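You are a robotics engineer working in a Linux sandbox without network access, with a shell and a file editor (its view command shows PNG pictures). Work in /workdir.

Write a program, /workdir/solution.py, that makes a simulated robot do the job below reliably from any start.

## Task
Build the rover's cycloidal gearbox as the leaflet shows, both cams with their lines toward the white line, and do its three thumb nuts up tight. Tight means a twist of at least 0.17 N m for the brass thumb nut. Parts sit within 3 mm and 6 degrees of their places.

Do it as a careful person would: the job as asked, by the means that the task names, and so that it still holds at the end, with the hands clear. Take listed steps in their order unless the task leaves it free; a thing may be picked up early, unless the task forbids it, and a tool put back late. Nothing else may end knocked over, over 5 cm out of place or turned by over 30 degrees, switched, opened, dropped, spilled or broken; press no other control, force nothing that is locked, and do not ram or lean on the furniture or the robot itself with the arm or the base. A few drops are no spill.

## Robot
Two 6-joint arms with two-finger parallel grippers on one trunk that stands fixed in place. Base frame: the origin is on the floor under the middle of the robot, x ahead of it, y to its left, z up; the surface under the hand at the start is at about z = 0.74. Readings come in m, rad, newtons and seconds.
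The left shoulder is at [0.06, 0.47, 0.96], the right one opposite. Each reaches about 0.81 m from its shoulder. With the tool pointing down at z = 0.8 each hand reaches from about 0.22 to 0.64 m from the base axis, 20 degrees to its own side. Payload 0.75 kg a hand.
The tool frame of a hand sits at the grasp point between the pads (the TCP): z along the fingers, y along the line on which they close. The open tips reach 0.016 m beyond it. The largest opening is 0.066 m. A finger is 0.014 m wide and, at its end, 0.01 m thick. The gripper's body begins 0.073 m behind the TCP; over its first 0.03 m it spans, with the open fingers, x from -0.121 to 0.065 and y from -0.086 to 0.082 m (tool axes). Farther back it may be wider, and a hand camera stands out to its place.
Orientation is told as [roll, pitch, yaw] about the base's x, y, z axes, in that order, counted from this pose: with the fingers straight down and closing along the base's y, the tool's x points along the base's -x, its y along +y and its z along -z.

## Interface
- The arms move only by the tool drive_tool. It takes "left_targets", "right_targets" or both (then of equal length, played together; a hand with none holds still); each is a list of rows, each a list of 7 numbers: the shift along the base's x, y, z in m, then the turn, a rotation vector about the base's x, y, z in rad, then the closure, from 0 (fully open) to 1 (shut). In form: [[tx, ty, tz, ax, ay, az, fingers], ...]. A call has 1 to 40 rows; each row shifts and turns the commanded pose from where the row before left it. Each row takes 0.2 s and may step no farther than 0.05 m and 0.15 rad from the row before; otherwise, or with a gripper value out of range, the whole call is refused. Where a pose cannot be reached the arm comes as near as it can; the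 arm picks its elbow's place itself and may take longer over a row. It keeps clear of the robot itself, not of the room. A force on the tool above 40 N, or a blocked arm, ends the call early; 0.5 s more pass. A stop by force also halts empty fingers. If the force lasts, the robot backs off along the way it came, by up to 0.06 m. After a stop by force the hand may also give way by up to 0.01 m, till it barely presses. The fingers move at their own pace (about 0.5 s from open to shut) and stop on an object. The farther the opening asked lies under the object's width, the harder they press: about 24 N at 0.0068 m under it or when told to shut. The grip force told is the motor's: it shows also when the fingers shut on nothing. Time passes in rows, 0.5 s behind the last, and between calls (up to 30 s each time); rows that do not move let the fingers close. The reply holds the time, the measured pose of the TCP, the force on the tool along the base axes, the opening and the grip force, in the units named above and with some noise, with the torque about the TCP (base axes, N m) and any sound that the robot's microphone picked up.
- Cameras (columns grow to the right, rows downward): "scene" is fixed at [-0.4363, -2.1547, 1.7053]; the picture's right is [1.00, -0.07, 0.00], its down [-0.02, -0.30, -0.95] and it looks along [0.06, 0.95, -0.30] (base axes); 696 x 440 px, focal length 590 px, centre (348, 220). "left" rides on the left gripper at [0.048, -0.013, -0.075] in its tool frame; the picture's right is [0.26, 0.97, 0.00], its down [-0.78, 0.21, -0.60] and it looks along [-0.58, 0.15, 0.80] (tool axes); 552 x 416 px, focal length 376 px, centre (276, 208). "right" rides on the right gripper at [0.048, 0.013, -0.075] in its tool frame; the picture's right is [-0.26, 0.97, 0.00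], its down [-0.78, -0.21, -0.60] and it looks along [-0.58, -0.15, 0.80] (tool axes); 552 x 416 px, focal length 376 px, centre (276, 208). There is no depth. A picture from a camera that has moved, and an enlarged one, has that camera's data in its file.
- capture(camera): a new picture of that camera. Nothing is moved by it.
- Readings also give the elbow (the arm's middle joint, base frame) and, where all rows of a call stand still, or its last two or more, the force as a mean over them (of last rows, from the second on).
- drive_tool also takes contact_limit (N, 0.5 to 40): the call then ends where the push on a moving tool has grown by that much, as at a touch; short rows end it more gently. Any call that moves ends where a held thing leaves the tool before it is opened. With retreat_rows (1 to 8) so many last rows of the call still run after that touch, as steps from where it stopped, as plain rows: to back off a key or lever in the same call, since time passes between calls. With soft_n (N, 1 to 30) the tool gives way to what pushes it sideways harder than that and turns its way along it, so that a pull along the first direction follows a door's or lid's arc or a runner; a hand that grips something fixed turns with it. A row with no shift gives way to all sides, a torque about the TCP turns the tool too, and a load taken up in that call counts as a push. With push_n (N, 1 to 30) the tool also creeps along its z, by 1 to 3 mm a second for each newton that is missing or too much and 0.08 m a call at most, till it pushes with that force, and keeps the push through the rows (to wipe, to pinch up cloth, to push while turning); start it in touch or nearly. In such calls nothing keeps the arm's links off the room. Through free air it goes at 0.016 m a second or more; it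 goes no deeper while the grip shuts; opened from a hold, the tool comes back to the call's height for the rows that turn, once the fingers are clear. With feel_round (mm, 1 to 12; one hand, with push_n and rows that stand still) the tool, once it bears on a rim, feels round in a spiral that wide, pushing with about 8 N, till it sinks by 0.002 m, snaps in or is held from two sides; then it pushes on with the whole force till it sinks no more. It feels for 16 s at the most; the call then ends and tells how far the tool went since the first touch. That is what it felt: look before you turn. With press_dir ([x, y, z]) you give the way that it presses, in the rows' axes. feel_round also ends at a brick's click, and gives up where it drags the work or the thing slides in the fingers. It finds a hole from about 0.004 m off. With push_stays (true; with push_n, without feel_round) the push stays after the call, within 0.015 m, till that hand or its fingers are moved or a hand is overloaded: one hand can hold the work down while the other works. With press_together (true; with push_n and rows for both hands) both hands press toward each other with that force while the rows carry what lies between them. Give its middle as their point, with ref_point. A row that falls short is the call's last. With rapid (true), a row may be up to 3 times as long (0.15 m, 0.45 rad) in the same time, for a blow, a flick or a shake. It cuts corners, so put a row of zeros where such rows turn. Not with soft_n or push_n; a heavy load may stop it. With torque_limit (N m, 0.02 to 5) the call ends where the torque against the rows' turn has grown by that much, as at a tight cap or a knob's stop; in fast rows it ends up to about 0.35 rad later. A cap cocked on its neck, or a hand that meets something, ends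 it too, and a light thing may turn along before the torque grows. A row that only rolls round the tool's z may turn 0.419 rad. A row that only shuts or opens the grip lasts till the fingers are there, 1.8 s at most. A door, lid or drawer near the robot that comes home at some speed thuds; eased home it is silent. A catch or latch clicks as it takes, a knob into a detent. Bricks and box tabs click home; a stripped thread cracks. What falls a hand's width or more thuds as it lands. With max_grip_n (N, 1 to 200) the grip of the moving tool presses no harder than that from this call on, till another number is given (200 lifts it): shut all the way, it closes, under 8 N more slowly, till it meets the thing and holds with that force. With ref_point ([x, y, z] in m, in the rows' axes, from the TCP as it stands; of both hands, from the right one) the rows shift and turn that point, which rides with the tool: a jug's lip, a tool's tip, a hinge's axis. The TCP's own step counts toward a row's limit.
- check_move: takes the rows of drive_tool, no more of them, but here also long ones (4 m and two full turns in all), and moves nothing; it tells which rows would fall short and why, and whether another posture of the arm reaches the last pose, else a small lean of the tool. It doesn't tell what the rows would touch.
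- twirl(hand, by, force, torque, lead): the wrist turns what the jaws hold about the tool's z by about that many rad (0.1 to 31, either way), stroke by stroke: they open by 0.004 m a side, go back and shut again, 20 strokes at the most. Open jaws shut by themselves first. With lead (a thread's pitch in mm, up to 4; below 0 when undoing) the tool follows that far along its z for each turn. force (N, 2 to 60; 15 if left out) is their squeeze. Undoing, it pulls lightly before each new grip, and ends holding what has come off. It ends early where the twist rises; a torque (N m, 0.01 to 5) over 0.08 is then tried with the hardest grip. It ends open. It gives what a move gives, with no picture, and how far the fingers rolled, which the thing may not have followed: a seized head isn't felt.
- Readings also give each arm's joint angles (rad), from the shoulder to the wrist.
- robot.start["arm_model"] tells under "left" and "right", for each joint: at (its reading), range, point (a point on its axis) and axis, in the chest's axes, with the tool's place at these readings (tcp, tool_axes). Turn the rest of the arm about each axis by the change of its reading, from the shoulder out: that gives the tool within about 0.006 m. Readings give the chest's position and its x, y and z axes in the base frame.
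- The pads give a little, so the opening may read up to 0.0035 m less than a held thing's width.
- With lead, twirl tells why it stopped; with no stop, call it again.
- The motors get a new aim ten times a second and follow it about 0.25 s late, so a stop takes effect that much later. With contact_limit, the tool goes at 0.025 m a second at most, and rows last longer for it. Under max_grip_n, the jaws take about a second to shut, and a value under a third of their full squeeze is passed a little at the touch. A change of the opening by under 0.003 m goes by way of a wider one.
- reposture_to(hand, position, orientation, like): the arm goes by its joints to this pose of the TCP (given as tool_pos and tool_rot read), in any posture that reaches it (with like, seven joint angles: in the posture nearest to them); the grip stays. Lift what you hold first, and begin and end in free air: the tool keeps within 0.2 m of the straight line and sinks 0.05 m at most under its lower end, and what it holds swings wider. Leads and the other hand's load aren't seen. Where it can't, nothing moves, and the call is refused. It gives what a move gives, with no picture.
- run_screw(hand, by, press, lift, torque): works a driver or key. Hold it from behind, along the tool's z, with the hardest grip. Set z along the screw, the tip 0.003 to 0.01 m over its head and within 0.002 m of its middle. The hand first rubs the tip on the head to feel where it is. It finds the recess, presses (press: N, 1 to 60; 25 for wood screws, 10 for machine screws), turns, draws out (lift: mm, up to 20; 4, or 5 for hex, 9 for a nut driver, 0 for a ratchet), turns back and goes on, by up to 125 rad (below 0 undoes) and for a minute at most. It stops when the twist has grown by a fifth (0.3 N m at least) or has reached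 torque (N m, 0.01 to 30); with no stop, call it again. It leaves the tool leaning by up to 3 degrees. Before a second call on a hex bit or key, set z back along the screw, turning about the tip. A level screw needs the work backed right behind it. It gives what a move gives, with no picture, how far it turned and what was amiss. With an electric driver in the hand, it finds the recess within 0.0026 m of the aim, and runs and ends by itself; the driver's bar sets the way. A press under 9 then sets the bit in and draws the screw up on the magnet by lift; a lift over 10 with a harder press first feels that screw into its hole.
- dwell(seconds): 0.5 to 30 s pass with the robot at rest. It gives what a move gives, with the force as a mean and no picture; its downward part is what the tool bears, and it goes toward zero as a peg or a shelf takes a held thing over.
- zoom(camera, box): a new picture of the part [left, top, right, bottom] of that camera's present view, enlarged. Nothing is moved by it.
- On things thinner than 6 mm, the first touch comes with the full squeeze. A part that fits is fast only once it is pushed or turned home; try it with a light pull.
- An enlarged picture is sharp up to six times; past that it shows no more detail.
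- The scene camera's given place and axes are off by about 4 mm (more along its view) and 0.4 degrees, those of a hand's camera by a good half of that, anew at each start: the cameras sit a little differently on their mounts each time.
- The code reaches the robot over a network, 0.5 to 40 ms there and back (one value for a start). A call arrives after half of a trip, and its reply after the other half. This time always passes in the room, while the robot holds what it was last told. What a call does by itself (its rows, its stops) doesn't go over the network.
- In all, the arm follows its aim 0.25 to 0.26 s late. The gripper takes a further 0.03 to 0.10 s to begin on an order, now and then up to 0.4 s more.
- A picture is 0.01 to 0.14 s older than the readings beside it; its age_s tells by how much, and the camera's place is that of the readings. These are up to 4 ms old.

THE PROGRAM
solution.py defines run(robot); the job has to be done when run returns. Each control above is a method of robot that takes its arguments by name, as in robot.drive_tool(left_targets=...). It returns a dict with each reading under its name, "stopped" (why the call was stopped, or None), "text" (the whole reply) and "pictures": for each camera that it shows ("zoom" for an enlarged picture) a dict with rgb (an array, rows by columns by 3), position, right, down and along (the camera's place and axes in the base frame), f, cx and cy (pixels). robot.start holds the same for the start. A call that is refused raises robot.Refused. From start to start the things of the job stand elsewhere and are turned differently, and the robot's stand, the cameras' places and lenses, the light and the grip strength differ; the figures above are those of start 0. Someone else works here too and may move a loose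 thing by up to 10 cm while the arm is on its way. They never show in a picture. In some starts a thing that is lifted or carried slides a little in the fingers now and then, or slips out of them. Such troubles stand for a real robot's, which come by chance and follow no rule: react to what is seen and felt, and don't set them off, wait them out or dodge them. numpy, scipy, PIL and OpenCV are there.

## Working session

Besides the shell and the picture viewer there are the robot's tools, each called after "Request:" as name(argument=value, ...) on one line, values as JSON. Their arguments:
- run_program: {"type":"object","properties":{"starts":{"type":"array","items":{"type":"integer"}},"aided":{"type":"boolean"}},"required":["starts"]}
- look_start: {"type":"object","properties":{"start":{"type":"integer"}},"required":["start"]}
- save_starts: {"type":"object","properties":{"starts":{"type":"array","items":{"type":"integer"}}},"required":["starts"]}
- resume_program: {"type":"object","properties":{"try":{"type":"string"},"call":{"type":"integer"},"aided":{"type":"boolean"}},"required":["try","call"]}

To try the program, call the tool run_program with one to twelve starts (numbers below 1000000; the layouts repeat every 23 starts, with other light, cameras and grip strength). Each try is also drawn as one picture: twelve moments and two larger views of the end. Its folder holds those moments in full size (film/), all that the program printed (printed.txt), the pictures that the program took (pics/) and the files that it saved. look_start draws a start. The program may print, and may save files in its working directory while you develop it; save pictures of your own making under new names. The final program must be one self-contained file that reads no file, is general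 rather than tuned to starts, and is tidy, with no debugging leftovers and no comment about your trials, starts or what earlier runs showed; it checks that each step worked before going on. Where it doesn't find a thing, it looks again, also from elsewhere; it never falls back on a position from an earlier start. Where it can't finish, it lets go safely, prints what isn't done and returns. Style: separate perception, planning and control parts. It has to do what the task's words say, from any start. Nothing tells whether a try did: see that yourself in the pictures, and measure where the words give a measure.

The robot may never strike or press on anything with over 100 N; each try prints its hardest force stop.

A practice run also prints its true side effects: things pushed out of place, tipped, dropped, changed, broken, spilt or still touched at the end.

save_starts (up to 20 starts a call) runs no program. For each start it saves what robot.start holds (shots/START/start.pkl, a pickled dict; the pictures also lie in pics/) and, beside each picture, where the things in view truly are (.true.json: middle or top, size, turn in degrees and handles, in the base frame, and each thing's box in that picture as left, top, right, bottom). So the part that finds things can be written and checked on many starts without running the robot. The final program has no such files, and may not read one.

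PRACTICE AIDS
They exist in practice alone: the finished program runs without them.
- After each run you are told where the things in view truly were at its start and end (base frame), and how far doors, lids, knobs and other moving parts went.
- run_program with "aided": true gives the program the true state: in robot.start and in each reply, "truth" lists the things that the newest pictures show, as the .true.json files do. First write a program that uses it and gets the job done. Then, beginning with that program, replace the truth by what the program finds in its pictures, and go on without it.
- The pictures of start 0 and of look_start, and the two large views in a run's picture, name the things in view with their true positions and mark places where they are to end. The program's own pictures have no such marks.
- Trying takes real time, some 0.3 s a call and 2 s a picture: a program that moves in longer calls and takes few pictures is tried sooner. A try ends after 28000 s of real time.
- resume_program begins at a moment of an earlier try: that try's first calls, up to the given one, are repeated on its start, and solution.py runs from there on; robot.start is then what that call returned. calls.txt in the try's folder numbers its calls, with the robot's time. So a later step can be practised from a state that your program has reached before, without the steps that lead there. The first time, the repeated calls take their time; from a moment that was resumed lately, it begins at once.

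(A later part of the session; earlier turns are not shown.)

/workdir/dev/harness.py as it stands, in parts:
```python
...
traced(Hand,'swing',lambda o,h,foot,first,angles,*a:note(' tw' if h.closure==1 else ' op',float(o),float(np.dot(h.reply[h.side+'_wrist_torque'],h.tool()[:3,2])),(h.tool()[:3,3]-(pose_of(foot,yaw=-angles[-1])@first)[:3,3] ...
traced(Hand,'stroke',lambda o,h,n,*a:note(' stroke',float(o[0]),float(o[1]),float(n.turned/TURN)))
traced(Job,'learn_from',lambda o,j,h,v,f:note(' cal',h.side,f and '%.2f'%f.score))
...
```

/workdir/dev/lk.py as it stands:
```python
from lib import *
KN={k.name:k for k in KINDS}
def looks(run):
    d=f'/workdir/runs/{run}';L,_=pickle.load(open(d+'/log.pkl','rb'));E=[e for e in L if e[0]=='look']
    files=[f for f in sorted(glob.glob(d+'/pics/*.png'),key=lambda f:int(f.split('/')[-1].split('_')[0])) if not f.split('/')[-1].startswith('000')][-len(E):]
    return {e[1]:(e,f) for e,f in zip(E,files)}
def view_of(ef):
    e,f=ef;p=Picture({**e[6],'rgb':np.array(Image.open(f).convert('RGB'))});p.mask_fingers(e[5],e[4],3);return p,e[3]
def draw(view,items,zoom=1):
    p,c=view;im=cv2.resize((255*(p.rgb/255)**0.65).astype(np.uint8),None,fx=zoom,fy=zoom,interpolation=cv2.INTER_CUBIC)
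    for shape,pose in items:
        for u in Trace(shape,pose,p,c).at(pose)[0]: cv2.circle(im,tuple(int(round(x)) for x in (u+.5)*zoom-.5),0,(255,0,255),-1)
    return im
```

```bash
cd /workdir; cat src/44* src/50*
```

```text
# ======================================================================================
# Planning: which hand takes which part, and how
# ======================================================================================

CARRY_Z = PLATE_Z + 70.0
STROKE_STEP = 7.5 * DEG
NUT_OPENING = 34.0
TILTS = np.array([-30, -20, -10, 0, 6, 12, 18, 24, 30, 36, 42, 48, 53]) * DEG


def seat_at(kind, x, y, z, mouth, yaw=0.0, thread=0.0):
    return Seat(kind, pose_of((x, y, z), yaw=yaw), mouth, thread)


SEATS = [
    seat_at(GOLD_CAM, ECCENTRIC, 0, 0, 15.8),
    seat_at(BEARING, ECCENTRIC, 0, 0, LAYER),
    seat_at(ORANGE_DISC, ECCENTRIC, 0, 0, LAYER),
    seat_at(RED_CAM, -ECCENTRIC, 0, LAYER, 15.8),
    seat_at(BEARING, -ECCENTRIC, 0, LAYER, 2 * LAYER),
    seat_at(BLUE_DISC, -ECCENTRIC, 0, LAYER, 2 * LAYER),
    *[seat_at(ROLLER, *PINS[k], 0, 21.0) for k in (0, 3, 5, 2, 4, 1, 6)],
    seat_at(HUB, 0, 0, 1.1, 2 * LAYER),
    seat_at(COVER, 0, 0, SHOULDER_Z, STUD_TOP, 30 * DEG),
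    *[seat_at(NUT, *stud, SHOULDER_Z + LAYER, STUD_TOP - 1, thread=7.0) for stud in STUDS],
]


@dataclass(eq=False)
class Grip:
    """A way to hold a part. Grips of one family differ only by the part's symmetry."""
    pose: np.ndarray    # the tool's pose in the part's frame
    width: float
    opening: float      # how far the fingers open on their way down
    tip: float          # the height of the fingertips on the part
    family: int
    cost: float


def pad_place(tilt, tip, top):
    """The tilted tool's position at which the pads end at the height tip and their part under top is centred on the origin."""
    pad = np.array([(x, 0, FINGER_END - depth) for x in np.linspace(-PAD_HALF, PAD_HALF, 29) for depth in np.arange(0, 30, 0.5)])
    pad = pad @ hand_turn(0, tilt).T
    lift = tip - pad[:, 2].min()
    return np.array([-pad[pad[:, 2] + lift < top, 0].mean(), 0, lift])


def disc_holds(valley):
    """A disc is held across two lobes, either straight opposite or beside a valley."""
    opposite = [(64.2, MAX_OPENING, valley, 60, middle, 1.2, 1.0 + 0.03 * middle ** 2) for middle in (-4, 0, 4)]
    return opposite + [(58.2, MAX_OPENING, valley + 30, 60, middle, 1.2, 0.01 * (abs(middle) - 10) ** 2) for middle in (-13, -10, -7, 0, 7, 10, 13)]


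# Each hold gives width, opening, first heading, heading step (0 all round), the pads' middle, tip height and cost.
HOLDS = {
    GOLD_CAM: [(17.2, 26, 0, 0, 0, 1.2, 0)],
    RED_CAM: [(17.2, 26, 0, 0, 0, 1.2, 0)],
    BEARING: [(25.1, 34, 0, 0, 0, 1.2, 0)],
    ORANGE_DISC: disc_holds(0),
    BLUE_DISC: disc_holds(30),
    ROLLER: [(16.0, 25, 0, 0, 0, 12.5, 0)],
    HUB: [(18.9, 29, 0, 60, 0, 32, 0)],
    COVER: [(18.0, 28, first, 120, middle, 1.2, 0) for first, middle in ((0, 57), (180, -57))],
    NUT: [(24.4, NUT_OPENING, 0, 0, 0, 6.0, 0)],
}


def grips_of(kind, tilts, round_step, lifts=(0,)):
    grips, families = [], {}
    for number, lift, tilt in itertools.product(range(len(HOLDS[kind])), lifts, tilts):
        width, opening, first, step, middle, tip, cost = HOLDS[kind][number]
        if kind.shape.top - tip - lift < 5:
            continue
        pose = pose_of(pad_place(tilt, tip + lift, kind.shape.top - 0.7) + (middle, 0, 0), hand_turn(0, tilt))
        for heading in range(first, first + 360, step or round_step):
            family = families.setdefault((number, lift, tilt, heading % round(kind.period / DEG) if kind.period else 0), len(families))
            grips.append(Grip(pose_of(yaw=heading * DEG) @ pose, width, opening, tip + lift, family, cost + 0.4 * lift + (tilt / 0.5) ** 2))
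    return grips


GRIPS = {kind: grips_of(kind, TILTS, 15) for kind in KINDS}


@dataclass(eq=False)
class Move:
    """One hand takes a part to its seat, or else to one of some (place, cost) on the table."""
    cost: float
    arm: object
    part: Part
    grip: Grip
    taking: float       # the share of the cost that lies in taking the part
    places: list = None


class Planner:
    """Weighs grips by the arm's strain and the hand's room. It shuns the tool poses at which something failed."""

    def __init__(self, arms, bench):
        self.arms, self.bench, self.failures = arms, bench, []

    def strains(self, arm, places, holds, reach=MAX_STRETCH):
        """For each of a part's places and each hold on it, the strain of standing there and of carrying it above."""
        tools = places[..., None, :, :] @ holds
        raised = tools.copy()
        raised[..., 2, 3] += np.maximum(CARRY_Z - places[..., None, 2, 3], 0)
        return arm.linkage.strain(tools, reach) + np.where(np.isfinite(arm.linkage.strain(raised, reach + 13)), 0, np.inf)

    def weigh(self, arm, part, place, holds, openings, least_room=0.15, reach=MAX_STRETCH):
        costs = self.strains(arm, place, holds, reach)
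        chosen = np.isfinite(costs)
        if chosen.any():
            tools = place @ holds[chosen]
            room = self.bench.room(tools, np.broadcast_to(openings, len(holds))[chosen], part, place[0, 3] + part.kind.shape.radius + 8)
            costs[chosen] += np.where(room > least_room, np.maximum(room, 0.1) ** -2, np.inf)
            for failed in self.failures:
                turned = 3 - np.einsum("nij,ij->n", tools[:, :3, :3], failed[:3, :3])
                costs[chosen] += 3 * np.exp(-turned / 0.3 - (length(tools[:, :2, 3] - failed[:2, 3]) / 25) ** 2)
        return costs

    def costs(self, arm, part, place, leaving=False, grips=None):
        """For each grip, the cost of taking the part from a place or leaving it there."""
        grips = grips or GRIPS[part.kind]
        openings = [min(grip.width + 2, MAX_OPENING) if leaving else grip.opening for grip in grips]
        return self.weigh(arm, part, place, np.array([grip.pose for grip in grips]), openings) + [grip.cost for grip in grips]

    def release_places(self, seat):
        """The places at and over a seat where a part may be let go, with the cost of the drop."""
        drops = [drop for drop in (0, 1.5, 3, 4.5) if seat.mouth - seat.pose[2, 3] - seat.thread - drop > 3]
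        return [(shifted(self.bench.housing @ seat.pose, UP * (seat.thread + drop)), 0.2 * drop) for drop in drops]

    def table_places(self, part):
        period = part.kind.period
        yaws = np.arange(0, period - 1e-6, min(period / 3, 30 * DEG)) if period else [0.0]
        return np.array([pose_of((*spot, TABLE_Z), yaw=yaw) for spot in self.bench.free_spots(part) for yaw in yaws])

    def pair(self, arm, part, taking, leaving, places=None):
        """The best move, from the costs of each grip at both of its ends."""
        totals = taking + family_best(part.kind, leaving)
        return Move(totals.min(), arm, part, GRIPS[part.kind][totals.argmin()], taking[totals.argmin()], places)

    def staged(self, part, seating):
        """The best move to a free place on the table, its cost counting the move from there to the seat."""
        kind, places = part.kind, self.table_places(part)
        taking = {arm: self.costs(arm, part, part.pose) for arm in self.arms}
        holds, own = np.array([grip.pose for grip in GRIPS[kind]]), np.array([grip.cost for grip in GRIPS[kind]])
        hopes = []
        for some in np.array_split(places, 1 + len(places) // 40):
            strains = {arm: self.strains(arm, some, holds) + own for arm in self.arms}
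            hopes.extend(sum(np.min([(strains[arm] + family_best(kind, end[arm])).min(1) for arm in self.arms], 0) for end in (taking, seating)))
        moves = []
        for place in places[np.argsort(hopes + length(places[:, :2, 3] - part.pose[:2, 3]) / 2000)[:12]]:
            there = {arm: self.costs(arm, part, place) for arm in self.arms}
            onward = min(self.pair(arm, part, there[arm], seating[arm]).cost for arm in self.arms)
            for arm in self.arms:
                moves.append(self.pair(arm, part, taking[arm], there[arm], [(place, 0)]))
                moves[-1].cost = 0.4 * moves[-1].cost + onward + 1.5
        return min(moves, key=lambda move: move.cost)

    def next_move(self, seat):
        """The best move toward filling a seat."""
        parts = self.bench.loose(seat.kind)
        seating = {arm: np.min([self.costs(arm, parts[0], place, True) + cost for place, cost in self.release_places(seat)], 0)
                   for arm in self.arms}
        moves = [self.pair(arm, part, self.costs(arm, part, part.pose), seating[arm]) for part in parts for arm in self.arms]
        best = min(moves, key=lambda move: move.cost)
        if best.cost > (1e6 if best.part.staged else 3):
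            best = min(best, self.staged(best.part, seating), key=lambda move: move.cost)
        return best if best.cost < (1e6 if best.part.staged else 14) else self.any_grip(best.part)

    def any_grip(self, part):
        """The best move that gets hold of a part at all, from a much finer choice of grips."""
        grips = grips_of(part.kind, np.arange(-39, 58, 3) * DEG, 5, (0, 1.5, 3, 4.5))
        costs = np.array([self.costs(arm, part, part.pose, grips=grips) for arm in self.arms])
        if not np.isfinite(costs.min()):
            raise Trouble(f"there is no room to take hold of the {part.kind.name}")
        arm, grip = np.unravel_index(costs.argmin(), costs.shape)
        return Move(costs.min(), self.arms[arm], part, grips[grip], costs.min(), self.refuges(self.arms[arm], part))

    def refuges(self, arm, part):
        """Free (place, cost) on the table that are handy for this arm, and not far off for the other."""
        places = self.table_places(part)
        away = {each: length(places[:, :2, 3] - each.linkage.shoulder[:2]) for each in self.arms}
        costs = np.maximum(away[arm] - 500, 0) / 100 + np.max(list(away.values()), 0) / 200
        return [(places[k], costs[k]) for k in np.argsort(costs)[:80]]

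    def still_good(self, move):
        """Whether a move's grip suits the part where it has now been seen."""
        cost = self.weigh(move.arm, move.part, move.part.pose, move.grip.pose[None], move.grip.opening)[0]
        return cost + move.grip.cost < 1.3 * move.taking + 0.5

    def placing(self, hand, places):
        """The best of some (place, cost) for the part as it sits in the hand, turned as its symmetry allows.

        Where the fingers reach lower than planned, the place is raised by as much."""
        places = [(shifted(place, UP * max(hand.grip.tip - hand.tip(), 0)), cost) for place, cost in places]
        turns = np.array([pose_of(yaw=yaw) for yaw in np.arange(0, TURN - 1e-6, hand.part.kind.period or 7.5 * DEG)])
        holds, opening = turns @ inverse(hand.held), min(hand.grip.width + 2, MAX_OPENING)
        costs = np.array([self.weigh(hand, hand.part, place, holds, opening, 0.01, MAX_STRETCH + 4) + cost for place, cost in places])
        if not np.isfinite(costs.min()):
            raise Trouble(f"the {hand.part.kind.name} cannot be put down as it sits in the fingers")
        place, turn = np.unravel_index(costs.argmin(), costs.shape)
        return places[place][0] @ turns[turn]

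    def turning(self, nut):
        """The hand that can turn a nut farthest in one stroke, its first pose from the nut's foot, and the stroke's angle."""
        headings, best = np.arange(2 * TURN, 0, -STROKE_STEP), (0.0, None, None, 0.0)
        for arm, tilt in itertools.product(self.arms, TILTS[TILTS >= 0]):
            grip = pose_of(pad_place(tilt, 5.0, 15), hand_turn(0, tilt))
            poses = np.array([pose_of(yaw=heading) @ grip for heading in headings])
            tools = pose_of(apply(self.bench.housing, nut.seat.pose[:3, 3])) @ poses
            possible = (arm.linkage.strain(tools, MAX_STRETCH - 6) < 1.2) & (self.bench.room(tools, NUT_OPENING, nut, slack=2) > 1)
            runs, count = ndimage.label(possible)
            for run in (runs == number + 1 for number in range(count)):
                worth = (run.sum() - 1) / (1 + 2 * tilt)
                if worth > best[0]:
                    best = (worth, arm, poses[run][0], (run.sum() - 1) * STROKE_STEP)
        if best[3] < 0.5:
            raise Trouble("no hand can turn the nut")
        return best[1:]


def view_pose(arm, point, distance, turn):
    """The tool's pose with these axes that has the point in the camera's view, above the fingertips."""
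    sight = arm.mount[:3, :3] @ [0, -0.2, 0.98]
    return pose_of(point - turn @ (arm.mount[:3, 3] + sight * distance), turn)


def best_view(arm, bench, point, distance, steepness=2.0, shunned=()):
    """A handy pose from which to look at a point: steeply down, and from another side than the shunned cameras."""
    bearing = arm.linkage.bearing(point)
    poses = np.array([view_pose(arm, point, distance * farther, hand_turn(bearing + heading, tilt, roll)) for farther, heading, tilt, roll in
                      itertools.product((1, 1.25, 1.6), (-0.6, 0, 0.6), np.arange(-0.6, 0.9, 0.15), (0, -0.9, 0.9, -1.8, 1.8, -2.6, 2.6))])
    sights = (poses @ arm.mount)[:, :3, 3] - point
    costs = arm.linkage.strain(poses) + steepness * np.arccos(sights[:, 2] / length(sights)) ** 2 + 2 * (length(sights) / distance - 1)
    costs += 0.08 * (3 - np.einsum("nij,ij->n", poses[:, :3, :3], arm.tool()[:3, :3]))
    for camera in shunned:
        costs += 3 * np.exp(-(length(sights + point - camera[:3, 3]) / (0.6 * distance)) ** 2)
    for k in np.argsort(costs)[:np.isfinite(costs).sum()]:
        if poses[k, 2, 3] > CARRY_Z + 15 and bench.room(poses[k:k + 1], MAX_OPENING, slack=10)[0] > 1:
            return poses[k]
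    raise Trouble(f"the {arm.side} arm finds no place to look from")


def family_best(kind, costs):
    """For each grip, the least cost in its family."""
    families = np.array([grip.family for grip in GRIPS[kind]])
    best = np.full(families.max() + 1, np.inf)
    np.minimum.at(best, families, costs)
    return best[families]


# ======================================================================================
# Control: one arm
# ======================================================================================

FRICTION_BAND = np.array([5.0, 12.5, 10.0, 3.0, 3.5, 7.0]) / 1000
JOINT_STIFFNESS = np.array([43.0, 265, 227, 10, 37, 20]) * 1000
TRUSTED_ROWS = 60


def closure_for(opening):
    return float(np.clip(1 - opening / MAX_OPENING, 0, 1))


class Arm:
    """Moves one soft arm. It keeps track of the command and makes up for sag and joint friction.

    Rows only shift the command, and it creeps off; so it is set outright every so many rows and after each stop."""

    def __init__(self, robot, side):
        self.robot, self.side, start = robot, side, robot.start
        chest = pose_of(np.array(start["chest position"]) * 1000, rot(rotvec(np.array(start["chest axes"], float).T)))
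        self.linkage = Linkage(start["arm_model"][side], chest)
        self.offsets, self.closure = np.zeros(6), 0.0
        self.band, self.droop = FRICTION_BAND.copy(), np.zeros(6)
        self.read(start)
        self.command, self.trusted = self.joints.copy(), 0
        given = start["pictures"][side]
        camera = pose_of(np.array(given["position"]) * 1000, rot(rotvec(np.c_[given["right"], given["down"], given["along"]])))
        self.given_mount = self.mount = inverse(self.tool()) @ camera

    def read(self, reply):
        roll, pitch, yaw = reply[f"{self.side}_tool_rot"]
        turn = rot([0, 0, yaw]) @ rot([0, pitch, 0]) @ rot([roll, 0, 0]) @ FINGERS_DOWN
        angles = np.array(reply[f"{self.side}_joint angles"])[MOVING_JOINTS]
        joints = self.linkage.solve(pose_of(np.array(reply[f"{self.side}_tool_pos"]) * 1000, turn), angles)
        self.joints = angles if joints is None else joints
        self.opening = reply[f"{self.side}_gripper_width"] * 1000
        self.reply = reply

    def tool(self):
        """Where the tool truly is, as far as calibration tells."""
        return self.linkage.forward(self.joints + self.offsets)[0]

    def look(self):
        """A view: a new picture and the camera's pose. It follows a move, which leaves fresh readings."""
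        picture = Picture(self.robot.capture(camera=self.side)["pictures"][self.side])
        picture.mask_fingers(self.opening, self.mount, 3)
        return picture, self.tool() @ self.mount

    def receive(self, reply):
        self.read(reply)
        if reply["stopped"] or "out of reach" in reply["text"]:
            self.command, self.trusted = self.neutral(self.joints + self.offsets), 0
            raise Stopped(f"the {self.side} arm ended a move early: {reply['stopped'] or 'it fell short of a pose'}")

    def reposture(self, command):
        """Sets the command outright to these joint angles."""
        pose = self.linkage.forward(command)[0]
        turn = pose[:3, :3] @ FINGERS_DOWN
        angles = [np.arctan2(turn[2, 1], turn[2, 2]), -np.arcsin(turn[2, 0]), np.arctan2(turn[1, 0], turn[0, 0])]
        try:
            reply = self.robot.reposture_to(hand=self.side, position=(pose[:3, 3] / 1000).tolist(),
                                            orientation=[float(a) for a in angles], like=np.insert(command, 2, 0).tolist())
        except self.robot.Refused:
            return
        self.command, self.trusted = command, TRUSTED_ROWS
        self.receive(reply)

    def play(self, commands, **options):
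        """Sends joint commands, one a row where the step allows it."""
        if self.trusted <= 0:
            self.reposture(self.command)
        poses = [self.linkage.forward(joints)[0] for joints in [self.command, *commands]]
        rows = []
        for step in (difference(b, a) for a, b in zip(poses, poses[1:])):
            count = int(max(length(step[:3]) / 49, length(step[3:]) / 0.148)) + 1
            rows += [[*(step[:3] / 1000 / count).tolist(), *(step[3:] / count).tolist(), float(self.closure)]] * count
        self.trusted -= len(rows)
        for first in range(0, len(rows), 40):
            try:
                self.receive(self.robot.drive_tool(**{f"{self.side}_targets": rows[first:first + 40]}, **options))
            except self.robot.Refused as refusal:
                self.command, self.trusted = self.neutral(self.joints + self.offsets), 0
                raise Stopped(f"the {self.side} arm refused a move: {refusal}") from refusal
        self.command = np.array(commands[-1])

    def neutral(self, joints):
        """The command under which the arm rests at these true joint angles."""
        return joints - self.offsets - self.linkage.sag(joints) - self.droop

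    def bend(self, joints):
        """How far the command must lie beyond the joints for each newton that the tool presses down."""
        return -self.linkage.forward(joints)[1][2] / JOINT_STIFFNESS

    def follow(self, path, push=None, load=0.0, let_up=True):
        """Takes the true joint angles along a path. The command leads by the friction, and lets up at the end.

        With push, the tool then presses down with so many newtons; with load, it does so all the way.
        Without either, the path is in free air and teaches the friction."""
        path = np.array([self.joints + self.offsets, *path])
        ways = np.clip(np.diff(path, axis=0) / 4e-4, -1, 1)
        neutral = np.array([self.neutral(joints) + load * self.bend(joints) for joints in path])
        commands = [neutral[0] + ways[0] * self.band, *(neutral[1:] + ways * self.band)]
        if push:
            commands += [commands[-1] + push * share * self.bend(path[-1]) for share in np.linspace(0, 1, 2 + int(push / 2))[1:]]
        self.play(commands + [commands[-1]] * 2 + [neutral[-1]] * let_up)
        if push is None and not load:
            miss = np.clip(self.joints + self.offsets - path[-1], -0.01, 0.01) * (abs(ways[-1]) == 1)
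            self.droop = np.clip(self.droop + 0.17 * miss, -0.012, 0.012)
            self.band = np.clip(self.band - 0.17 * miss * ways[-1], 0.5 * FRICTION_BAND, 2 * FRICTION_BAND)

    def line(self, pose, start, speed=40.0):
        """Joint angles, one set a row, along the straight line from the start angles to a pose."""
        here, path = self.linkage.forward(start)[0], [start]
        step = difference(pose, here)
        count = int(max(length(step[:3]) / speed, length(step[3:]) / 0.13)) + 1
        for share in np.arange(1, count + 1) / count:
            path.append(self.linkage.solve(nudged(here, step * share), path[-1]))
            if path[-1] is None:
                raise Trouble(f"the {self.side} arm cannot reach along a line")
        return path[1:]

    def arc(self, pose, start):
        """Joint angles along the way that the joints take by themselves to a pose, lifted where it would dip."""
        goal = self.linkage.posture(pose, MAX_STRETCH + 8)
        if goal is None:
            raise Trouble(f"the {self.side} arm cannot reach a pose")
        probes = [self.linkage.forward(start + (goal - start) * share)[0] for share in np.linspace(0, 1, 7)]
        strides = np.array([difference(b, a) for a, b in zip(probes, probes[1:])])
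        count = int(6 * max(length(strides[:, :3]).max() / 44, length(strides[:, 3:]).max() / 0.135)) + 1
        path = []
        for share in np.arange(1, count + 1) / count:
            joints = start + (goal - start) * share
            passing = self.linkage.forward(joints)[0]
            dip = (1 - share) * probes[0][2, 3] + share * pose[2, 3] - passing[2, 3]
            lifted = self.linkage.solve(shifted(passing, UP * dip), joints) if dip > 0.1 else None
            path.append(joints if lifted is None else lifted)
        return path

    def travel(self, pose, before=(), after=()):
        """Goes straight through the poses before, swings over to the pose, and goes straight through those after."""
        path = [self.joints + self.offsets]
        for stop in before:
            path += self.line(stop, path[-1])
        path += self.arc(pose, path[-1])
        for stop in after:
            path += self.line(stop, path[-1], 25)
        self.follow(path[1:-1] + [0.25 * path[-2] + 0.75 * path[-1], path[-1]])

    def slide(self, pose, speed=10.0, push=None):
        self.follow(self.line(pose, self.joints + self.offsets, speed), push)

    def detour(self, goals, point, still):
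        """Joint angles that take a point of the tool through goals while some joints stay still, and the worst lean on the way."""
        free, path, lean = [k for k in range(6) if k not in still], [self.joints + self.offsets], 0.0
        weights = np.array([1, 1, 1, 3, 3, 30])
        for goal in goals:
            joints = path[-1].copy()
            for _ in range(4):
                tool, rates = self.linkage.forward(joints)
                miss = np.r_[apply(goal, point) - apply(tool, point), difference(goal, tool)[3:]]
                rates[:3] += np.cross(rates[3:].T, tool[:3, :3] @ point).T
                joints[free] += np.clip(np.linalg.lstsq(rates[:, free] * weights[:, None], miss * weights, rcond=None)[0], -0.2, 0.2)
            overreaches = ELBOW in free and self.linkage.stretch(tool) > max(MAX_STRETCH + 4, self.linkage.stretch(self.tool()))
            lean = np.inf if overreaches or length(miss[:3]) > 0.5 else max(lean, length(miss[3:]))
            path.append(joints)
        return path[1:], lean

    def inch(self, goals, point, push=None):
        """Takes a point of the tool through nearby goals. The waist and the elbow, whose friction is hard to
        foresee, stay still as long as the wrist can stand in for them without leaning the tool much."""
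        detours = [self.detour(goals, point, still) for still in ((WAIST, ELBOW), (ELBOW,), (WAIST,), ())]
        path, lean = min(detours, key=lambda detour: max(detour[1], 1.2 * DEG))
        if lean > 4 * DEG:
            raise Trouble(f"the {self.side} arm is at the end of its reach")
        self.follow(path, push)

    def set_opening(self, opening, squeeze=200):
        """Moves the fingers, with the arm pushing on nothing; they press with so many newtons at most."""
        self.closure = closure_for(opening)
        self.play([self.neutral(self.joints + self.offsets)] * 2, max_grip_n=squeeze)
```

```bash
cd /workdir; cat src/52*
```

```text
# ======================================================================================
# Control: one hand at work
# ======================================================================================

TIGHT = 0.17            # N m
RUN_UP = 0.1


def steps(start, end, step):
    return np.linspace(start, end, int(np.ceil(abs(end - start) / step - 1e-6)) + 1)[1:]


class Hand(Arm):
    """An arm that takes parts and sets them down. held is the pose of its part in the tool frame."""

    def __init__(self, robot, side, bench):
        super().__init__(robot, side)
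        self.bench, self.part, self.held, self.grip = bench, None, None, None
        self.home = pose_of((290, np.sign(self.linkage.shoulder[1]) * 440, 1030), FINGERS_DOWN)
        self.parked = False

    def raised(self, pose):
        """The pose at the height where the hand and its part clear everything, drawn in if it is too far out."""
        lowest = pose[2, 3] - 17 if self.part is None else min(pose[2, 3] - 17, (pose @ self.held)[2, 3])
        pose = shifted(pose, UP * max(CARRY_Z - 5 - lowest, 0))
        return shifted(pose, -max(self.linkage.stretch(pose) - MAX_STRETCH, 0) * np.r_[polar(1, self.linkage.bearing(self.linkage.wrist(pose))), 0])

    def go(self, pose, opening=None):
        """Goes up, over and down to a pose; the fingers take the opening once they are up."""
        here, up, over = self.tool(), self.raised(self.tool()), self.raised(pose)
        before = [up] if up[2, 3] > here[2, 3] + 1 else []
        self.parked = False
        if opening is not None and closure_for(opening) != self.closure:
            if before:
                self.slide(before.pop(), 30)
            self.closure = closure_for(opening)
        self.travel(over, before, [pose] if over[2, 3] > pose[2, 3] + 1 else [])

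    def park(self):
        if not self.parked:
            self.go(self.home)
            self.parked = True

    def rise(self, height):
        self.slide(shifted(self.tool(), UP * height), 6)

    def withdraw(self):
        """Takes the hand straight up from whatever it is at. Empty fingers first let go of what they may pinch."""
        if self.part is None and self.closure == 1:
            self.set_opening(self.opening + 6)
        self.slide(self.raised(shifted(self.tool(), UP * 10)), 8, 0)

    def approach(self, move):
        """Goes over the part and looks at it. Tells whether it stands about where the move expects it."""
        part, goal = move.part, move.part.pose @ move.grip.pose
        above = shifted(goal, UP * (part.kind.shape.top - move.grip.tip + 13))
        back = above @ pose_of((8, 0, -14))
        choices = [(pose, opening) for pose in (back, above) for opening in (MAX_OPENING, 50, move.grip.opening) if opening >= move.grip.opening]
        rooms = self.bench.room(np.array([pose for pose, _ in choices]), [opening for _, opening in choices], part, goal[0, 3] + 30, 6)
        pose, opening = choices[np.minimum(rooms, 1).argmax()]
        self.go(pose, opening)
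        view = self.look()
        for other in self.bench.neighbours(part):
            self.locate(other, view, 12, 0.8)
        return self.locate(part, view, 14)

    def locate(self, part, view, reach, least=0.55):
        """Finds a part anew within reach of its known place; tells whether it is there."""
        if part.seat is not None:
            return self.inspect(part, view) is not None
        standing = pose_of((*part.pose[:2, 3], TABLE_Z), part.pose[:3, :3])
        fit = fit_near_table(part.kind, standing, view, self.bench.bodies(part), reach)
        if fit.score < least or fit.count < 30:
            return False
        turn = wrap(yaw_of(fit.pose) - yaw_of(part.pose), part.kind.period) if part.kind.period else 0
        part.pose = pose_of(fit.pose[:3, 3], yaw=yaw_of(part.pose) + turn)
        return True

    def inspect(self, part, view):
        """The step from its seat to where the part is, or None if it does not show there."""
        housing = self.sight_housing(view)
        seat = housing @ part.seat.pose
        fit = fit_at_seat(part.kind, seat, [view], self.bench.bodies(part))
        if fit.score < 0.45 or fit.count < 30:
            return None
        misfit = difference(fit.pose, seat) * [1, 1, 1, 1, 1, part.kind.period > 0]
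        part.pose = nudged(seat, misfit * [1, 1, 1, 0, 0, 1])
        return misfit

    def sight_housing(self, view):
        """The housing's pose as this view has it, which is truer for this posture than the calibrated one."""
        others = self.bench.bodies(self.part)[1:] + ([] if self.part is None else [(self.part.kind.shape, self.tool() @ self.held)])
        fit = fit_shape(HOUSING, self.bench.housing, [view], spread(1.0, 1.0, 0.2 * DEG, 0.2 * DEG), others)
        return fit.pose if fit.score > 0.5 and fit.count > 80 else self.bench.housing

    def take(self, move):
        """Grips the part that the hand has approached."""
        part, grip, pads = move.part, move.grip, UP * FINGER_END
        depth = part.kind.shape.top - grip.tip
        self.closure = closure_for(grip.opening)
        self.slide(shifted(part.pose @ grip.pose, UP * (depth + 5)))
        for _ in range(6):
            if not self.locate(part, self.look(), 3):
                raise Trouble(f"the {part.kind.name} is not where it was seen")
            goal = part.pose @ grip.pose
            self.inch([shifted(goal, UP * height) for height in np.linspace(depth + 3, 0, 4)], pads, 0)
            for _ in range(3):
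                miss = apply(self.tool(), pads) - apply(goal, pads)
                if length(miss[:2]) < 1.8 and abs(miss[2]) < 1.3 or miss[2] > min(depth - 2, 7):
                    break
                self.inch([shifted(goal, -0.6 * miss * UP)], pads, 0)
            if miss[2] < 3:
                break
            self.inch([shifted(goal, UP * (depth + 5))], pads, 0)
        else:
            raise Trouble(f"the fingers do not get down beside the {part.kind.name}")
        self.pinch(part, grip.width)
        self.part, self.grip, self.held = part, grip, inverse(self.tool()) @ part.pose
        self.held[1, 3] = inverse(grip.pose)[1, 3]
        self.check_held(self.look())

    def pinch(self, part, width):
        self.set_opening(0)
        if not width - 5 < self.opening < width + 2:
            raise Trouble(f"the grip on the {part.kind.name} is not as wide as the part")

    def holds_on(self):
        return self.part is not None and self.opening > self.grip.width - 6

    def check_held(self, view, must_see=True):
        """Finds how the part sits in the fingers. Unless that must be seen, it is enough to feel the part there."""
        if not self.holds_on():
            raise Trouble(f"the {self.part.kind.name} has slipped out of the fingers")
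        fit = fit_held(self.part.kind, self.held, (view[0], self.mount))
        if fit.score > 0.4:
            self.held = fit.pose
        elif must_see:
            raise Trouble(f"the {self.part.kind.name} does not show clearly in the fingers")

    def tip(self):
        """The height of the fingertips on the held part."""
        corners = [(x, y * (self.opening / 2 + 10), FINGER_END) for x in (-PAD_HALF, PAD_HALF) for y in (-1, 1)]
        return apply(inverse(self.held), corners)[:, 2].min()

    def let_go(self):
        """Opens the fingers a little, and draws them up clear of the part."""
        depth, self.part = self.part.kind.shape.top - min(self.tip(), self.grip.tip), None
        self.set_opening(min(self.grip.width + 2.5, MAX_OPENING))
        self.rise(depth + 16)

    def set_down(self, place):
        """Stands the held part on the table."""
        self.go(shifted(place, UP * 12) @ inverse(self.held))
        self.check_held(self.look(), False)
        self.slide(place @ inverse(self.held), 3, 2)
        pose = self.tool() @ self.held
        self.part.pose, self.part.seat = pose_of((*pose[:2, 3], TABLE_Z), yaw=yaw_of(pose)), None
        self.let_go()

    def enter(self, seat, goal):
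        """Brings the held part over its seat and into its mouth; goal is its seated pose in the housing's frame."""
        rim = seat.mouth - seat.pose[2, 3]
        self.go(shifted(self.bench.housing @ goal, UP * (rim + 7)) @ inverse(self.held))
        trim = np.zeros(3)
        for attempt in range(16):
            view = self.look()
            self.check_held(view)
            target = self.sight_housing(view) @ goal
            aim = shifted(target, np.r_[polar(0.25 * max(attempt - 2, 0) ** 0.7, 2.4 * attempt), 0])
            self.inch([shifted(aim, trim + UP * (rim + height)) @ inverse(self.held) for height in (3, 2, 0.5, -1, -3)], self.held[:3, 3], 3)
            miss = (self.tool() @ self.held)[:3, 3] - target[:3, 3]
            if rim - 3 < miss[2] < rim - 0.8 and length(miss[:2]) < 2:
                self.inch([shifted(self.tool(), -2 * UP)], self.held[:3, 3], 5)
                miss = (self.tool() @ self.held)[:3, 3] - target[:3, 3]
            if miss[2] < rim - 3 and length(miss[:2]) < 3:
                return target
            trim[:2] -= 0.3 * np.clip(miss[:2] - aim[:2, 3] + target[:2, 3], -2, 2)
            self.inch([shifted(self.tool(), UP * (rim + height - miss[2])) for height in (2, 4)], self.held[:3, 3], 0)
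        raise Trouble(f"the {seat.kind.name} does not go into its seat")

    def sink(self, target, leeway):
        """Lowers the entered part toward the target; it has to get within the leeway of it."""
        for push in (0, 3, 6, 10):
            short = (self.tool() @ self.held)[2, 3] - target[2, 3]
            if short < (1.5 if push < 6 else leeway):
                return
            self.slide(shifted(self.tool(), -UP * short), 2.5, push)
        if (self.tool() @ self.held)[2, 3] - target[2, 3] > leeway:
            raise Trouble(f"the {self.part.kind.name} sticks on its way down")

    def align(self, goal, tolerance):
        """Turns the held part about its axis until it points as the goal, in the housing's frame, does."""
        for _ in range(3):
            view = self.look()
            self.check_held(view)
            pose = self.tool() @ self.held
            turn = wrap(yaw_of(self.sight_housing(view) @ goal) - yaw_of(pose), self.part.kind.period)
            if abs(turn) < tolerance:
                return
            self.inch([turned_about(self.tool(), pose[:3, 3], UP * turn)], self.held[:3, 3], 0)

    def swing(self, foot, first, angles, push=None, load=0.0):
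        """Takes the tool clockwise round a nut's axis, through these angles from its first pose.

        Tells the twist in N m that the wrist's roll is left with, its own friction included."""
        path = [self.joints + self.offsets]
        for angle in angles:
            path.append(self.linkage.solve(pose_of(foot, yaw=-angle) @ first, path[-1]))
            if path[-1] is None:
                raise Trouble(f"the {self.side} arm cannot follow the nut round")
        self.follow(path[1:], push, load, let_up=False)
        return np.dot(self.reply[f"{self.side}_wrist_torque"], self.tool()[:3, 2]) / first[2, 2]

    def straddle(self, goal):
        """Puts the open pads where the goal has them."""
        pads = UP * FINGER_END
        for _ in range(3):
            if length((apply(inverse(goal) @ self.tool(), pads) - pads) * [1, 0.6, 1]) < 1.6:
                return
            self.inch([goal], pads, 0)

    def stroke(self, nut, foot, angle, piece, load):
        """Grips the nut and turns it piece by piece, unless the pads wander on it. Tells the turn and each piece's twist."""
        self.pinch(nut, GRIPS[NUT][0].width)
        first, begin, twists = shifted(self.tool(), -foot), 0.0, []
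        for end in steps(0, angle, piece):
            twists.append(self.swing(foot - UP * end / TURN, first, steps(begin, end, STROKE_STEP), 0, load))
            wander, begin = apply(inverse(pose_of(foot, yaw=-end) @ first), self.tool()[:3, 3]), end
            if length(wander * [1, 0.4, 1]) > 2.2:
                break
        self.set_opening(NUT_OPENING)
        return begin, twists

    def screw_down(self, nut, first, span):
        """Turns a nut down in long strokes, then in short pieces until it withstands a tight twist again and again."""
        foot = nut.pose[:3, 3]
        self.go(pose_of(foot + UP * 22) @ first, NUT_OPENING)
        self.slide(pose_of(foot) @ first, 6, 0)
        angle, frictions, twists, spent = 0.0, [], [], max(nut.turned + TURN, (nut.seat.thread + 4) * TURN)
        height = foot[2] - apply(self.bench.housing, nut.seat.pose[:3, 3])[2]
        while np.sum(np.array(twists[-8:]) > TIGHT) < 4 and nut.turned < spent:
            frictions.append(self.swing(foot, first, [*steps(angle, 0, STROKE_STEP), *steps(0, RUN_UP, RUN_UP / 2)]))
            misfit = self.inspect(nut, self.look())
            if misfit is None:
                raise Trouble("a nut does not show on its stud")
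            height = (height + np.clip(misfit[2], 0, nut.seat.thread)) / 2
            foot = nut.pose[:3, 3] - misfit[:3] + UP * height
            self.straddle(pose_of(foot, yaw=-RUN_UP) @ first)
            free = min(misfit[2], nut.seat.thread - nut.turned / TURN) > 2 + span / TURN
            turn, felt = self.stroke(nut, foot, span - RUN_UP, TURN if free else 0.5, 4.0 * (height > 5.5))
            angle, nut.turned = RUN_UP + turn, nut.turned + turn
            twists += [twist - np.median(frictions) for twist in felt]
        self.rise(22)
        if height > 2.5:
            raise Trouble("a nut does not go all the way down")
```

```bash
cd /workdir; cat src/60*
```

```text
# ======================================================================================
# Control: the job
# ======================================================================================

CALIBRATION_LOOKS = ((300, 0, 0.25, 0.9), (300, 0, 0.25, -0.9), (240, 0, 0.3, 0), (400, 0.3, 0.45, 0),
                     (230, 0.5, 0.4, 1.6), (230, -0.5, 0.4, -1.6), (220, 0, 0.65, 2.6), (220, 0, 0.65, -2.6), (200, 0, 0.2, 0))
YAW_TOLERANCE = {GOLD_CAM: 4 * DEG, RED_CAM: 4 * DEG, ORANGE_DISC: 1.8 * DEG, BLUE_DISC: 1.8 * DEG}


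class Job:
    """Only one hand is out at a time; the other is parked. lost_at is where a missing part was last known."""

    def __init__(self, robot):
        self.bench = Bench()
        self.hands = [Hand(robot, side, self.bench) for side in ("left", "right")]
        self.calibration, self.planner = Calibration(self.hands), Planner(self.hands, self.bench)
        self.hand, self.lost_at = self.hands[0], self.bench.housing[:2, 3]

    def use(self, hand):
        if hand is not self.hand:
            self.hand.park()
        self.hand = hand
        return hand

    def prepare(self):
        for hand in self.hands[::-1]:
            hand.reposture(hand.linkage.posture(hand.home))
            hand.parked = True
        sightings = []
        for hand in self.hands[::-1]:
            self.find_own_fingers(self.use(hand))
            self.search_housing(hand)
            self.calibrate(hand)
            sightings += self.survey(hand)
        self.take_stock(sightings)

    def find_own_fingers(self, hand):
        for opening in (20, MAX_OPENING):
            hand.set_opening(opening)
            fit = find_fingers(hand.look()[0], hand.opening, hand.mount)
            if fit.score > 0.7:
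                self.calibration.add_fingers(hand, fit)

    def learn_from(self, hand, view, fit):
        if fit:
            self.calibration.add_housing(hand, view[1], fit)
            self.bench.housing = self.calibration.housing
        return bool(fit)

    def search_housing(self, hand):
        """Looks about in front of the robot until the hand's camera finds the housing."""
        for distance, number in itertools.product((330, 260), range(9)):
            point = self.bench.housing[:3, 3] + np.r_[polar(42 * np.sqrt(number), -2.4 * number), 0]
            hand.go(best_view(hand, self.bench, point, distance))
            view = hand.look()
            if self.learn_from(hand, view, find_housing(view)):
                return
        raise Trouble(f"the {hand.side} camera does not find the housing")

    def calibrate(self, hand):
        """Looks at the housing from all round; where that fails often, once more."""
        pending = list(CALIBRATION_LOOKS)
        for _ in range(2):
            for look in list(pending):
                distance, heading, tilt, roll = look
                point = self.bench.housing[:3, 3]
                poses = [view_pose(hand, point, distance * farther, hand_turn(hand.linkage.bearing(point) + heading, tilt + more, roll))
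                         for farther in (1, 1.2, 1.4) for more in np.arange(0, 0.5, 0.05)]
                pose = next((pose for pose in poses if pose[2, 3] > PLATE_Z + 30 and np.isfinite(hand.linkage.strain(pose))), None)
                if pose is not None:
                    hand.go(pose)
                    view = hand.look()
                    if self.learn_from(hand, view, track_housing(view, self.bench.housing, len(pending) > 6) or find_housing(view)):
                        pending.remove(look)
            if len(pending) < 3:
                return
        if len(pending) > 5:
            raise Trouble(f"the {hand.side} camera shows the housing too seldom to steer by")

    def survey(self, hand):
        """Sightings of parts on the hand's half of the table."""
        side, sightings = np.sign(hand.linkage.shoulder[1]), []
        for row, y in enumerate((60, 230, 400)):
            for x in (-140, 0, 135)[::1 - 2 * (row % 2)]:
                point = np.r_[self.bench.housing[:2, 3] + (x, side * (y + 60 * (x == 0 and row == 0))), TABLE_Z]
                hand.go(best_view(hand, self.bench, point, 320, 1.0), MAX_OPENING)
                sightings += spot_parts(hand.look(), KINDS, self.bench.housing)
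        return sightings

    def look_at(self, point, distance, shunned=()):
        """A view of a point through the hand that gets the better one."""
        hand = self.use(min(self.hands, key=lambda hand: length(hand.linkage.shoulder[:2] - point[:2]) - 40 * (hand is self.hand)))
        hand.go(best_view(hand, self.bench, point, distance, 2.0, shunned), MAX_OPENING)
        return hand.look()

    def take_stock(self, sightings):
        """Lists the parts on the table, with a closer look at each doubtful one, and looks for those that are missing."""
        checked = []
        while True:
            self.bench.parts = merge_sightings(sightings, [])
            doubtful = [part.pose[:3, 3] for part in self.bench.parts
                        if part.score < 0.8 and all(length(part.pose[:3, 3] - point) > 25 for point in checked)]
            if not doubtful:
                break
            checked.append(doubtful[0])
            fresh = spot_parts(self.look_at(checked[-1], 220), KINDS, self.bench.housing)
            sightings = [part for part in sightings if length(part.pose[:3, 3] - checked[-1]) > 18]
            sightings += [part for part in fresh if part.score > (0.65 if length(part.pose[:3, 3] - checked[-1]) < 18 else 0.8)]
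        for kind in filter(self.bench.lacks, KINDS):
            self.look_for(kind)

    def look_for(self, kind):
        """Looks round for the missing parts of a kind, first where one was last known and then all over the table."""
        centre = self.bench.housing[:2, 3]
        grid = [centre + (x, y) for x in (-140, 0, 135) for y in (-400, -260, -120, 0, 120, 260, 400) if x or y]
        taken = []
        for xy in [self.lost_at] * 2 + sorted(grid, key=lambda xy: length(xy - self.lost_at)):
            view = self.look_at(np.r_[xy, TABLE_Z], 300, taken[-1:])
            taken.append(view[1])
            self.bench.parts = merge_sightings([part for part in spot_parts(view, [kind], self.bench.housing) if part.score > 0.7], self.bench.parts)
            if not self.bench.lacks(kind):
                return

    def lose(self, part, place):
        self.bench.parts.remove(part)
        self.lost_at = place[:2, 3]

    def fetch(self, seat):
        """Makes one move toward filling a seat."""
        if self.bench.lacks(seat.kind):
            self.look_for(seat.kind)
        if not self.bench.loose(seat.kind):
            raise Trouble(f"a {seat.kind.name} is nowhere to be seen")
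        move = self.planner.next_move(seat)
        hand, part = self.use(move.arm), move.part
        if not hand.approach(move):
            self.lose(part, part.pose)
            raise Trouble(f"the {part.kind.name} is no longer where it was seen")
        if not self.planner.still_good(move):
            return
        hand.take(move)
        if move.places:
            hand.set_down(self.planner.placing(hand, move.places))
            part.staged = True
            return
        release = inverse(self.bench.housing) @ self.planner.placing(hand, self.planner.release_places(seat))
        goal = pose_of(seat.pose[:3, 3], yaw=yaw_of(release))
        self.lodge(seat, hand.enter(seat, goal), release[2, 3] - goal[2, 3])

    def lodge(self, seat, target, height):
        """Lowers the part that has entered its seat toward a height above the target, turns it right and lets it go."""
        hand, part = self.hand, self.hand.part
        hand.sink(shifted(target, UP * height), 1.5 if part.kind.period == TURN else max(5.5 + seat.thread - height, 1.5))
        if part.kind in YAW_TOLERANCE:
            hand.align(seat.pose, YAW_TOLERANCE[part.kind] / 2)
        part.pose, part.seat = self.bench.housing @ seat.pose, seat
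        hand.let_go()

    def sits_well(self, part, lenience):
        """Whether a part sits down on its seat, level and pointing the right way. In doubt it is looked at twice."""
        view = self.hand.look()
        for last in (False, True):
            misfit = self.hand.inspect(part, view)
            if misfit is not None and misfit[2] < part.seat.thread + 2 and length(misfit[3:5]) < 4 * DEG:
                if abs(misfit[5]) < lenience * YAW_TOLERANCE.get(part.kind, TURN):
                    return True
            if not last:
                view = self.look_at(apply(self.bench.housing, part.seat.pose[:3, 3]), 170, [view[1]])
        if misfit is None:
            self.lose(part, part.pose)
            raise Trouble(f"the {part.kind.name} is not to be seen on its seat")
        return False

    def reseat(self, part):
        move = self.planner.any_grip(part)
        hand = self.use(move.arm)
        if not hand.approach(move):
            raise Trouble(f"the {part.kind.name} does not show on its seat")
        hand.take(move)
        hand.slide(shifted(hand.tool(), -2 * UP), 1, 4)
        self.lodge(part.seat, self.bench.housing @ part.seat.pose, 0)

    def fill(self, seat):
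        """Gets a part into a seat for good. Where something goes amiss, it clears up and tries another way."""
        reseated = 0
        for _ in range(14):
            try:
                part = self.bench.part_at(seat)
                if part is None:
                    self.fetch(seat)
                elif not self.sits_well(part, 1 + 0.25 * reseated):
                    reseated += 1
                    self.reseat(part)
                elif seat.thread:
                    hand, first, span = self.planner.turning(part)
                    return self.use(hand).screw_down(part, first, span)
                else:
                    return
            except Trouble as trouble:
                print(f"Trying again: {trouble}.")
                self.planner.failures.append(self.hand.tool())
                self.recover()
        raise Trouble(f"the {seat.kind.name} could not be fitted")

    def recover(self):
        """Brings the hand into free air, with nothing in it."""
        hand = self.hand
        for _ in range(4):
            try:
                if hand.part is not None:
                    hand.set_opening(0)
                    if not hand.holds_on():
                        self.lose(hand.part, hand.tool())
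                        hand.part = None
                hand.withdraw()
                if hand.part is not None:
                    hand.set_down(self.planner.placing(hand, self.planner.refuges(hand, hand.part)))
                return
            except Trouble as trouble:
                print(f"While clearing up: {trouble}.")
        raise Trouble(f"the {hand.side} hand does not get free")

    def stand_back(self):
        """Lets go of whatever is held, on the table if that can be done, and takes the hands clear."""
        try:
            self.recover()
        except Trouble:
            self.hand.part = None
            self.hand.set_opening(MAX_OPENING)
        self.hand.park()


def run(robot):
    job, pending = Job(robot), list(SEATS)
    try:
        job.prepare()
        while pending:
            job.fill(pending[0])
            pending.pop(0)
    except Trouble as trouble:
        print(f"Stopping: {trouble}. Not done: {', '.join(seat.kind.name for seat in pending)}.")
    try:
        job.stand_back()
    except Trouble as trouble:
        print(f"The hands are not clear: {trouble}.")
```

```bash
cd /workdir; sed -i "s/note(' stroke',float(o\[0\]),float(o\[1\]),float(n.turned\/TURN))/note(' stroke',float(o[0]),np.array(o[1]),float(n.turned\/TURN))/" dev/harness.py; grep -n "stroke" dev/harness.py; ls runs | tail -15; ls runs/038*; cat dev/nt.sh dev/t22.py dev/pk.py
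```

```text
51:traced(Hand,'stroke',lambda o,h,n,*a:note(' stroke',float(o[0]),np.array(o[1]),float(n.turned/TURN)))
033_start9
034_start0
035_start2
036_start9
037_start2
038_start0
038_start1
038_start10
038_start11
038_start3
038_start4
038_start5
038_start7
038_start8
038_start9
runs/038_start0:
calls.txt
film.png
log.pkl
notes.txt
printed.txt
solution.py

runs/038_start1:
calls.txt
film.png
log.pkl
notes.txt
printed.txt
solution.py

runs/038_start10:
calls.txt
film.png
log.pkl
notes.txt
printed.txt
solution.py

runs/038_start11:
calls.txt
film.png
log.pkl
notes.txt
printed.txt
solution.py

runs/038_start3:
calls.txt
film.png
log.pkl
notes.txt
printed.txt
solution.py

runs/038_start4:
calls.txt
film.png
log.pkl
notes.txt
printed.txt
solution.py

runs/038_start5:
calls.txt
film.png
log.pkl
notes.txt
printed.txt
solution.py

runs/038_start7:
calls.txt
film.png
log.pkl
notes.txt
printed.txt
solution.py

runs/038_start8:
calls.txt
film.png
log.pkl
notes.txt
printed.txt
solution.py

runs/038_start9:
calls.txt
film.png
log.pkl
notes.txt
printed.txt
solution.py
#!/bin/bash
# nt.sh run from to : notes, compact
awk -v a=$2 -v b=$3 '$1>=a && $1<=b' /workdir/runs/$1/notes.txt | tr -s ' ' | sed 's/\[ /[/g;s/ \]/]/g' | awk '{ if ($2=="MOVE"||$2=="STATE"||$2=="held") printf "\n"; printf "%s; ", $0 }'; echo
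from lk import *
import sys
def job_at(run,call):
    L,st=pickle.load(open(f'/workdir/runs/{run}/log.pkl','rb'));S=pickle.loads(st[min(st)])
    class R: start=S['start']
    job=Job(R());e=[e for e in L if e[0]=='look' and e[1]<=call][-1]
    for h,d in zip(job.hands,S['hands']): vars(h).update(d)
    job.bench.housing=e[9];job.bench.parts=[Part(KN[n],p,seat=(min([s for s in SEATS if s.kind.name==n],key=lambda s:length(apply(e[9],s.pose[:3,3])-p[:3,3])) if sd else None)) for n,p,sd in e[10]]
    h=job.hands[e[2]=='right'];h.read([x for x in L if x[0]=='call' and x[1]<=call and 'time_s' in x[4]][-1][4]);job.hand=h
    if e[7]:
        h.held=e[8];T=(e[3]@inverse(e[4]))@e[8];h.part=min([p for p in job.bench.parts if p.kind.name==e[7]],key=lambda p:length(p.pose[:3,3]-T[:3,3]));h.grip=min(GRIPS[h.part.kind],key=lambda g:abs(g.width-h.opening-1)+g.cost*0.01)
    return job,h
import sys,glob
for d in sorted(glob.glob(f'/workdir/runs/{sys.argv[1]}_start*'),key=lambda d:int(d.split('start')[1])):
    out=[];cur=None
    for l in open(d+'/notes.txt'):
        w=l.replace('[',' ').replace(']',' ').split()
        if len(w)<2 or not w[0].isdigit(): continue
        if w[1]=='MOVE':
            cur=[('~' if 'stage' in l else '')+(w[2][:2] if w[2] not in('turning',) else 'T'),0];out.append(cur)
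        elif cur and w[1] in('held','op'): cur[1]+=1
        elif cur and w[1]=='PRINT' and 'end' != w[2]: cur[0]+='!'
    print(d.split('start')[1],' '.join('%s%d'%(k,n-(k[0]!='T')) for k,n in out)[:330])
```

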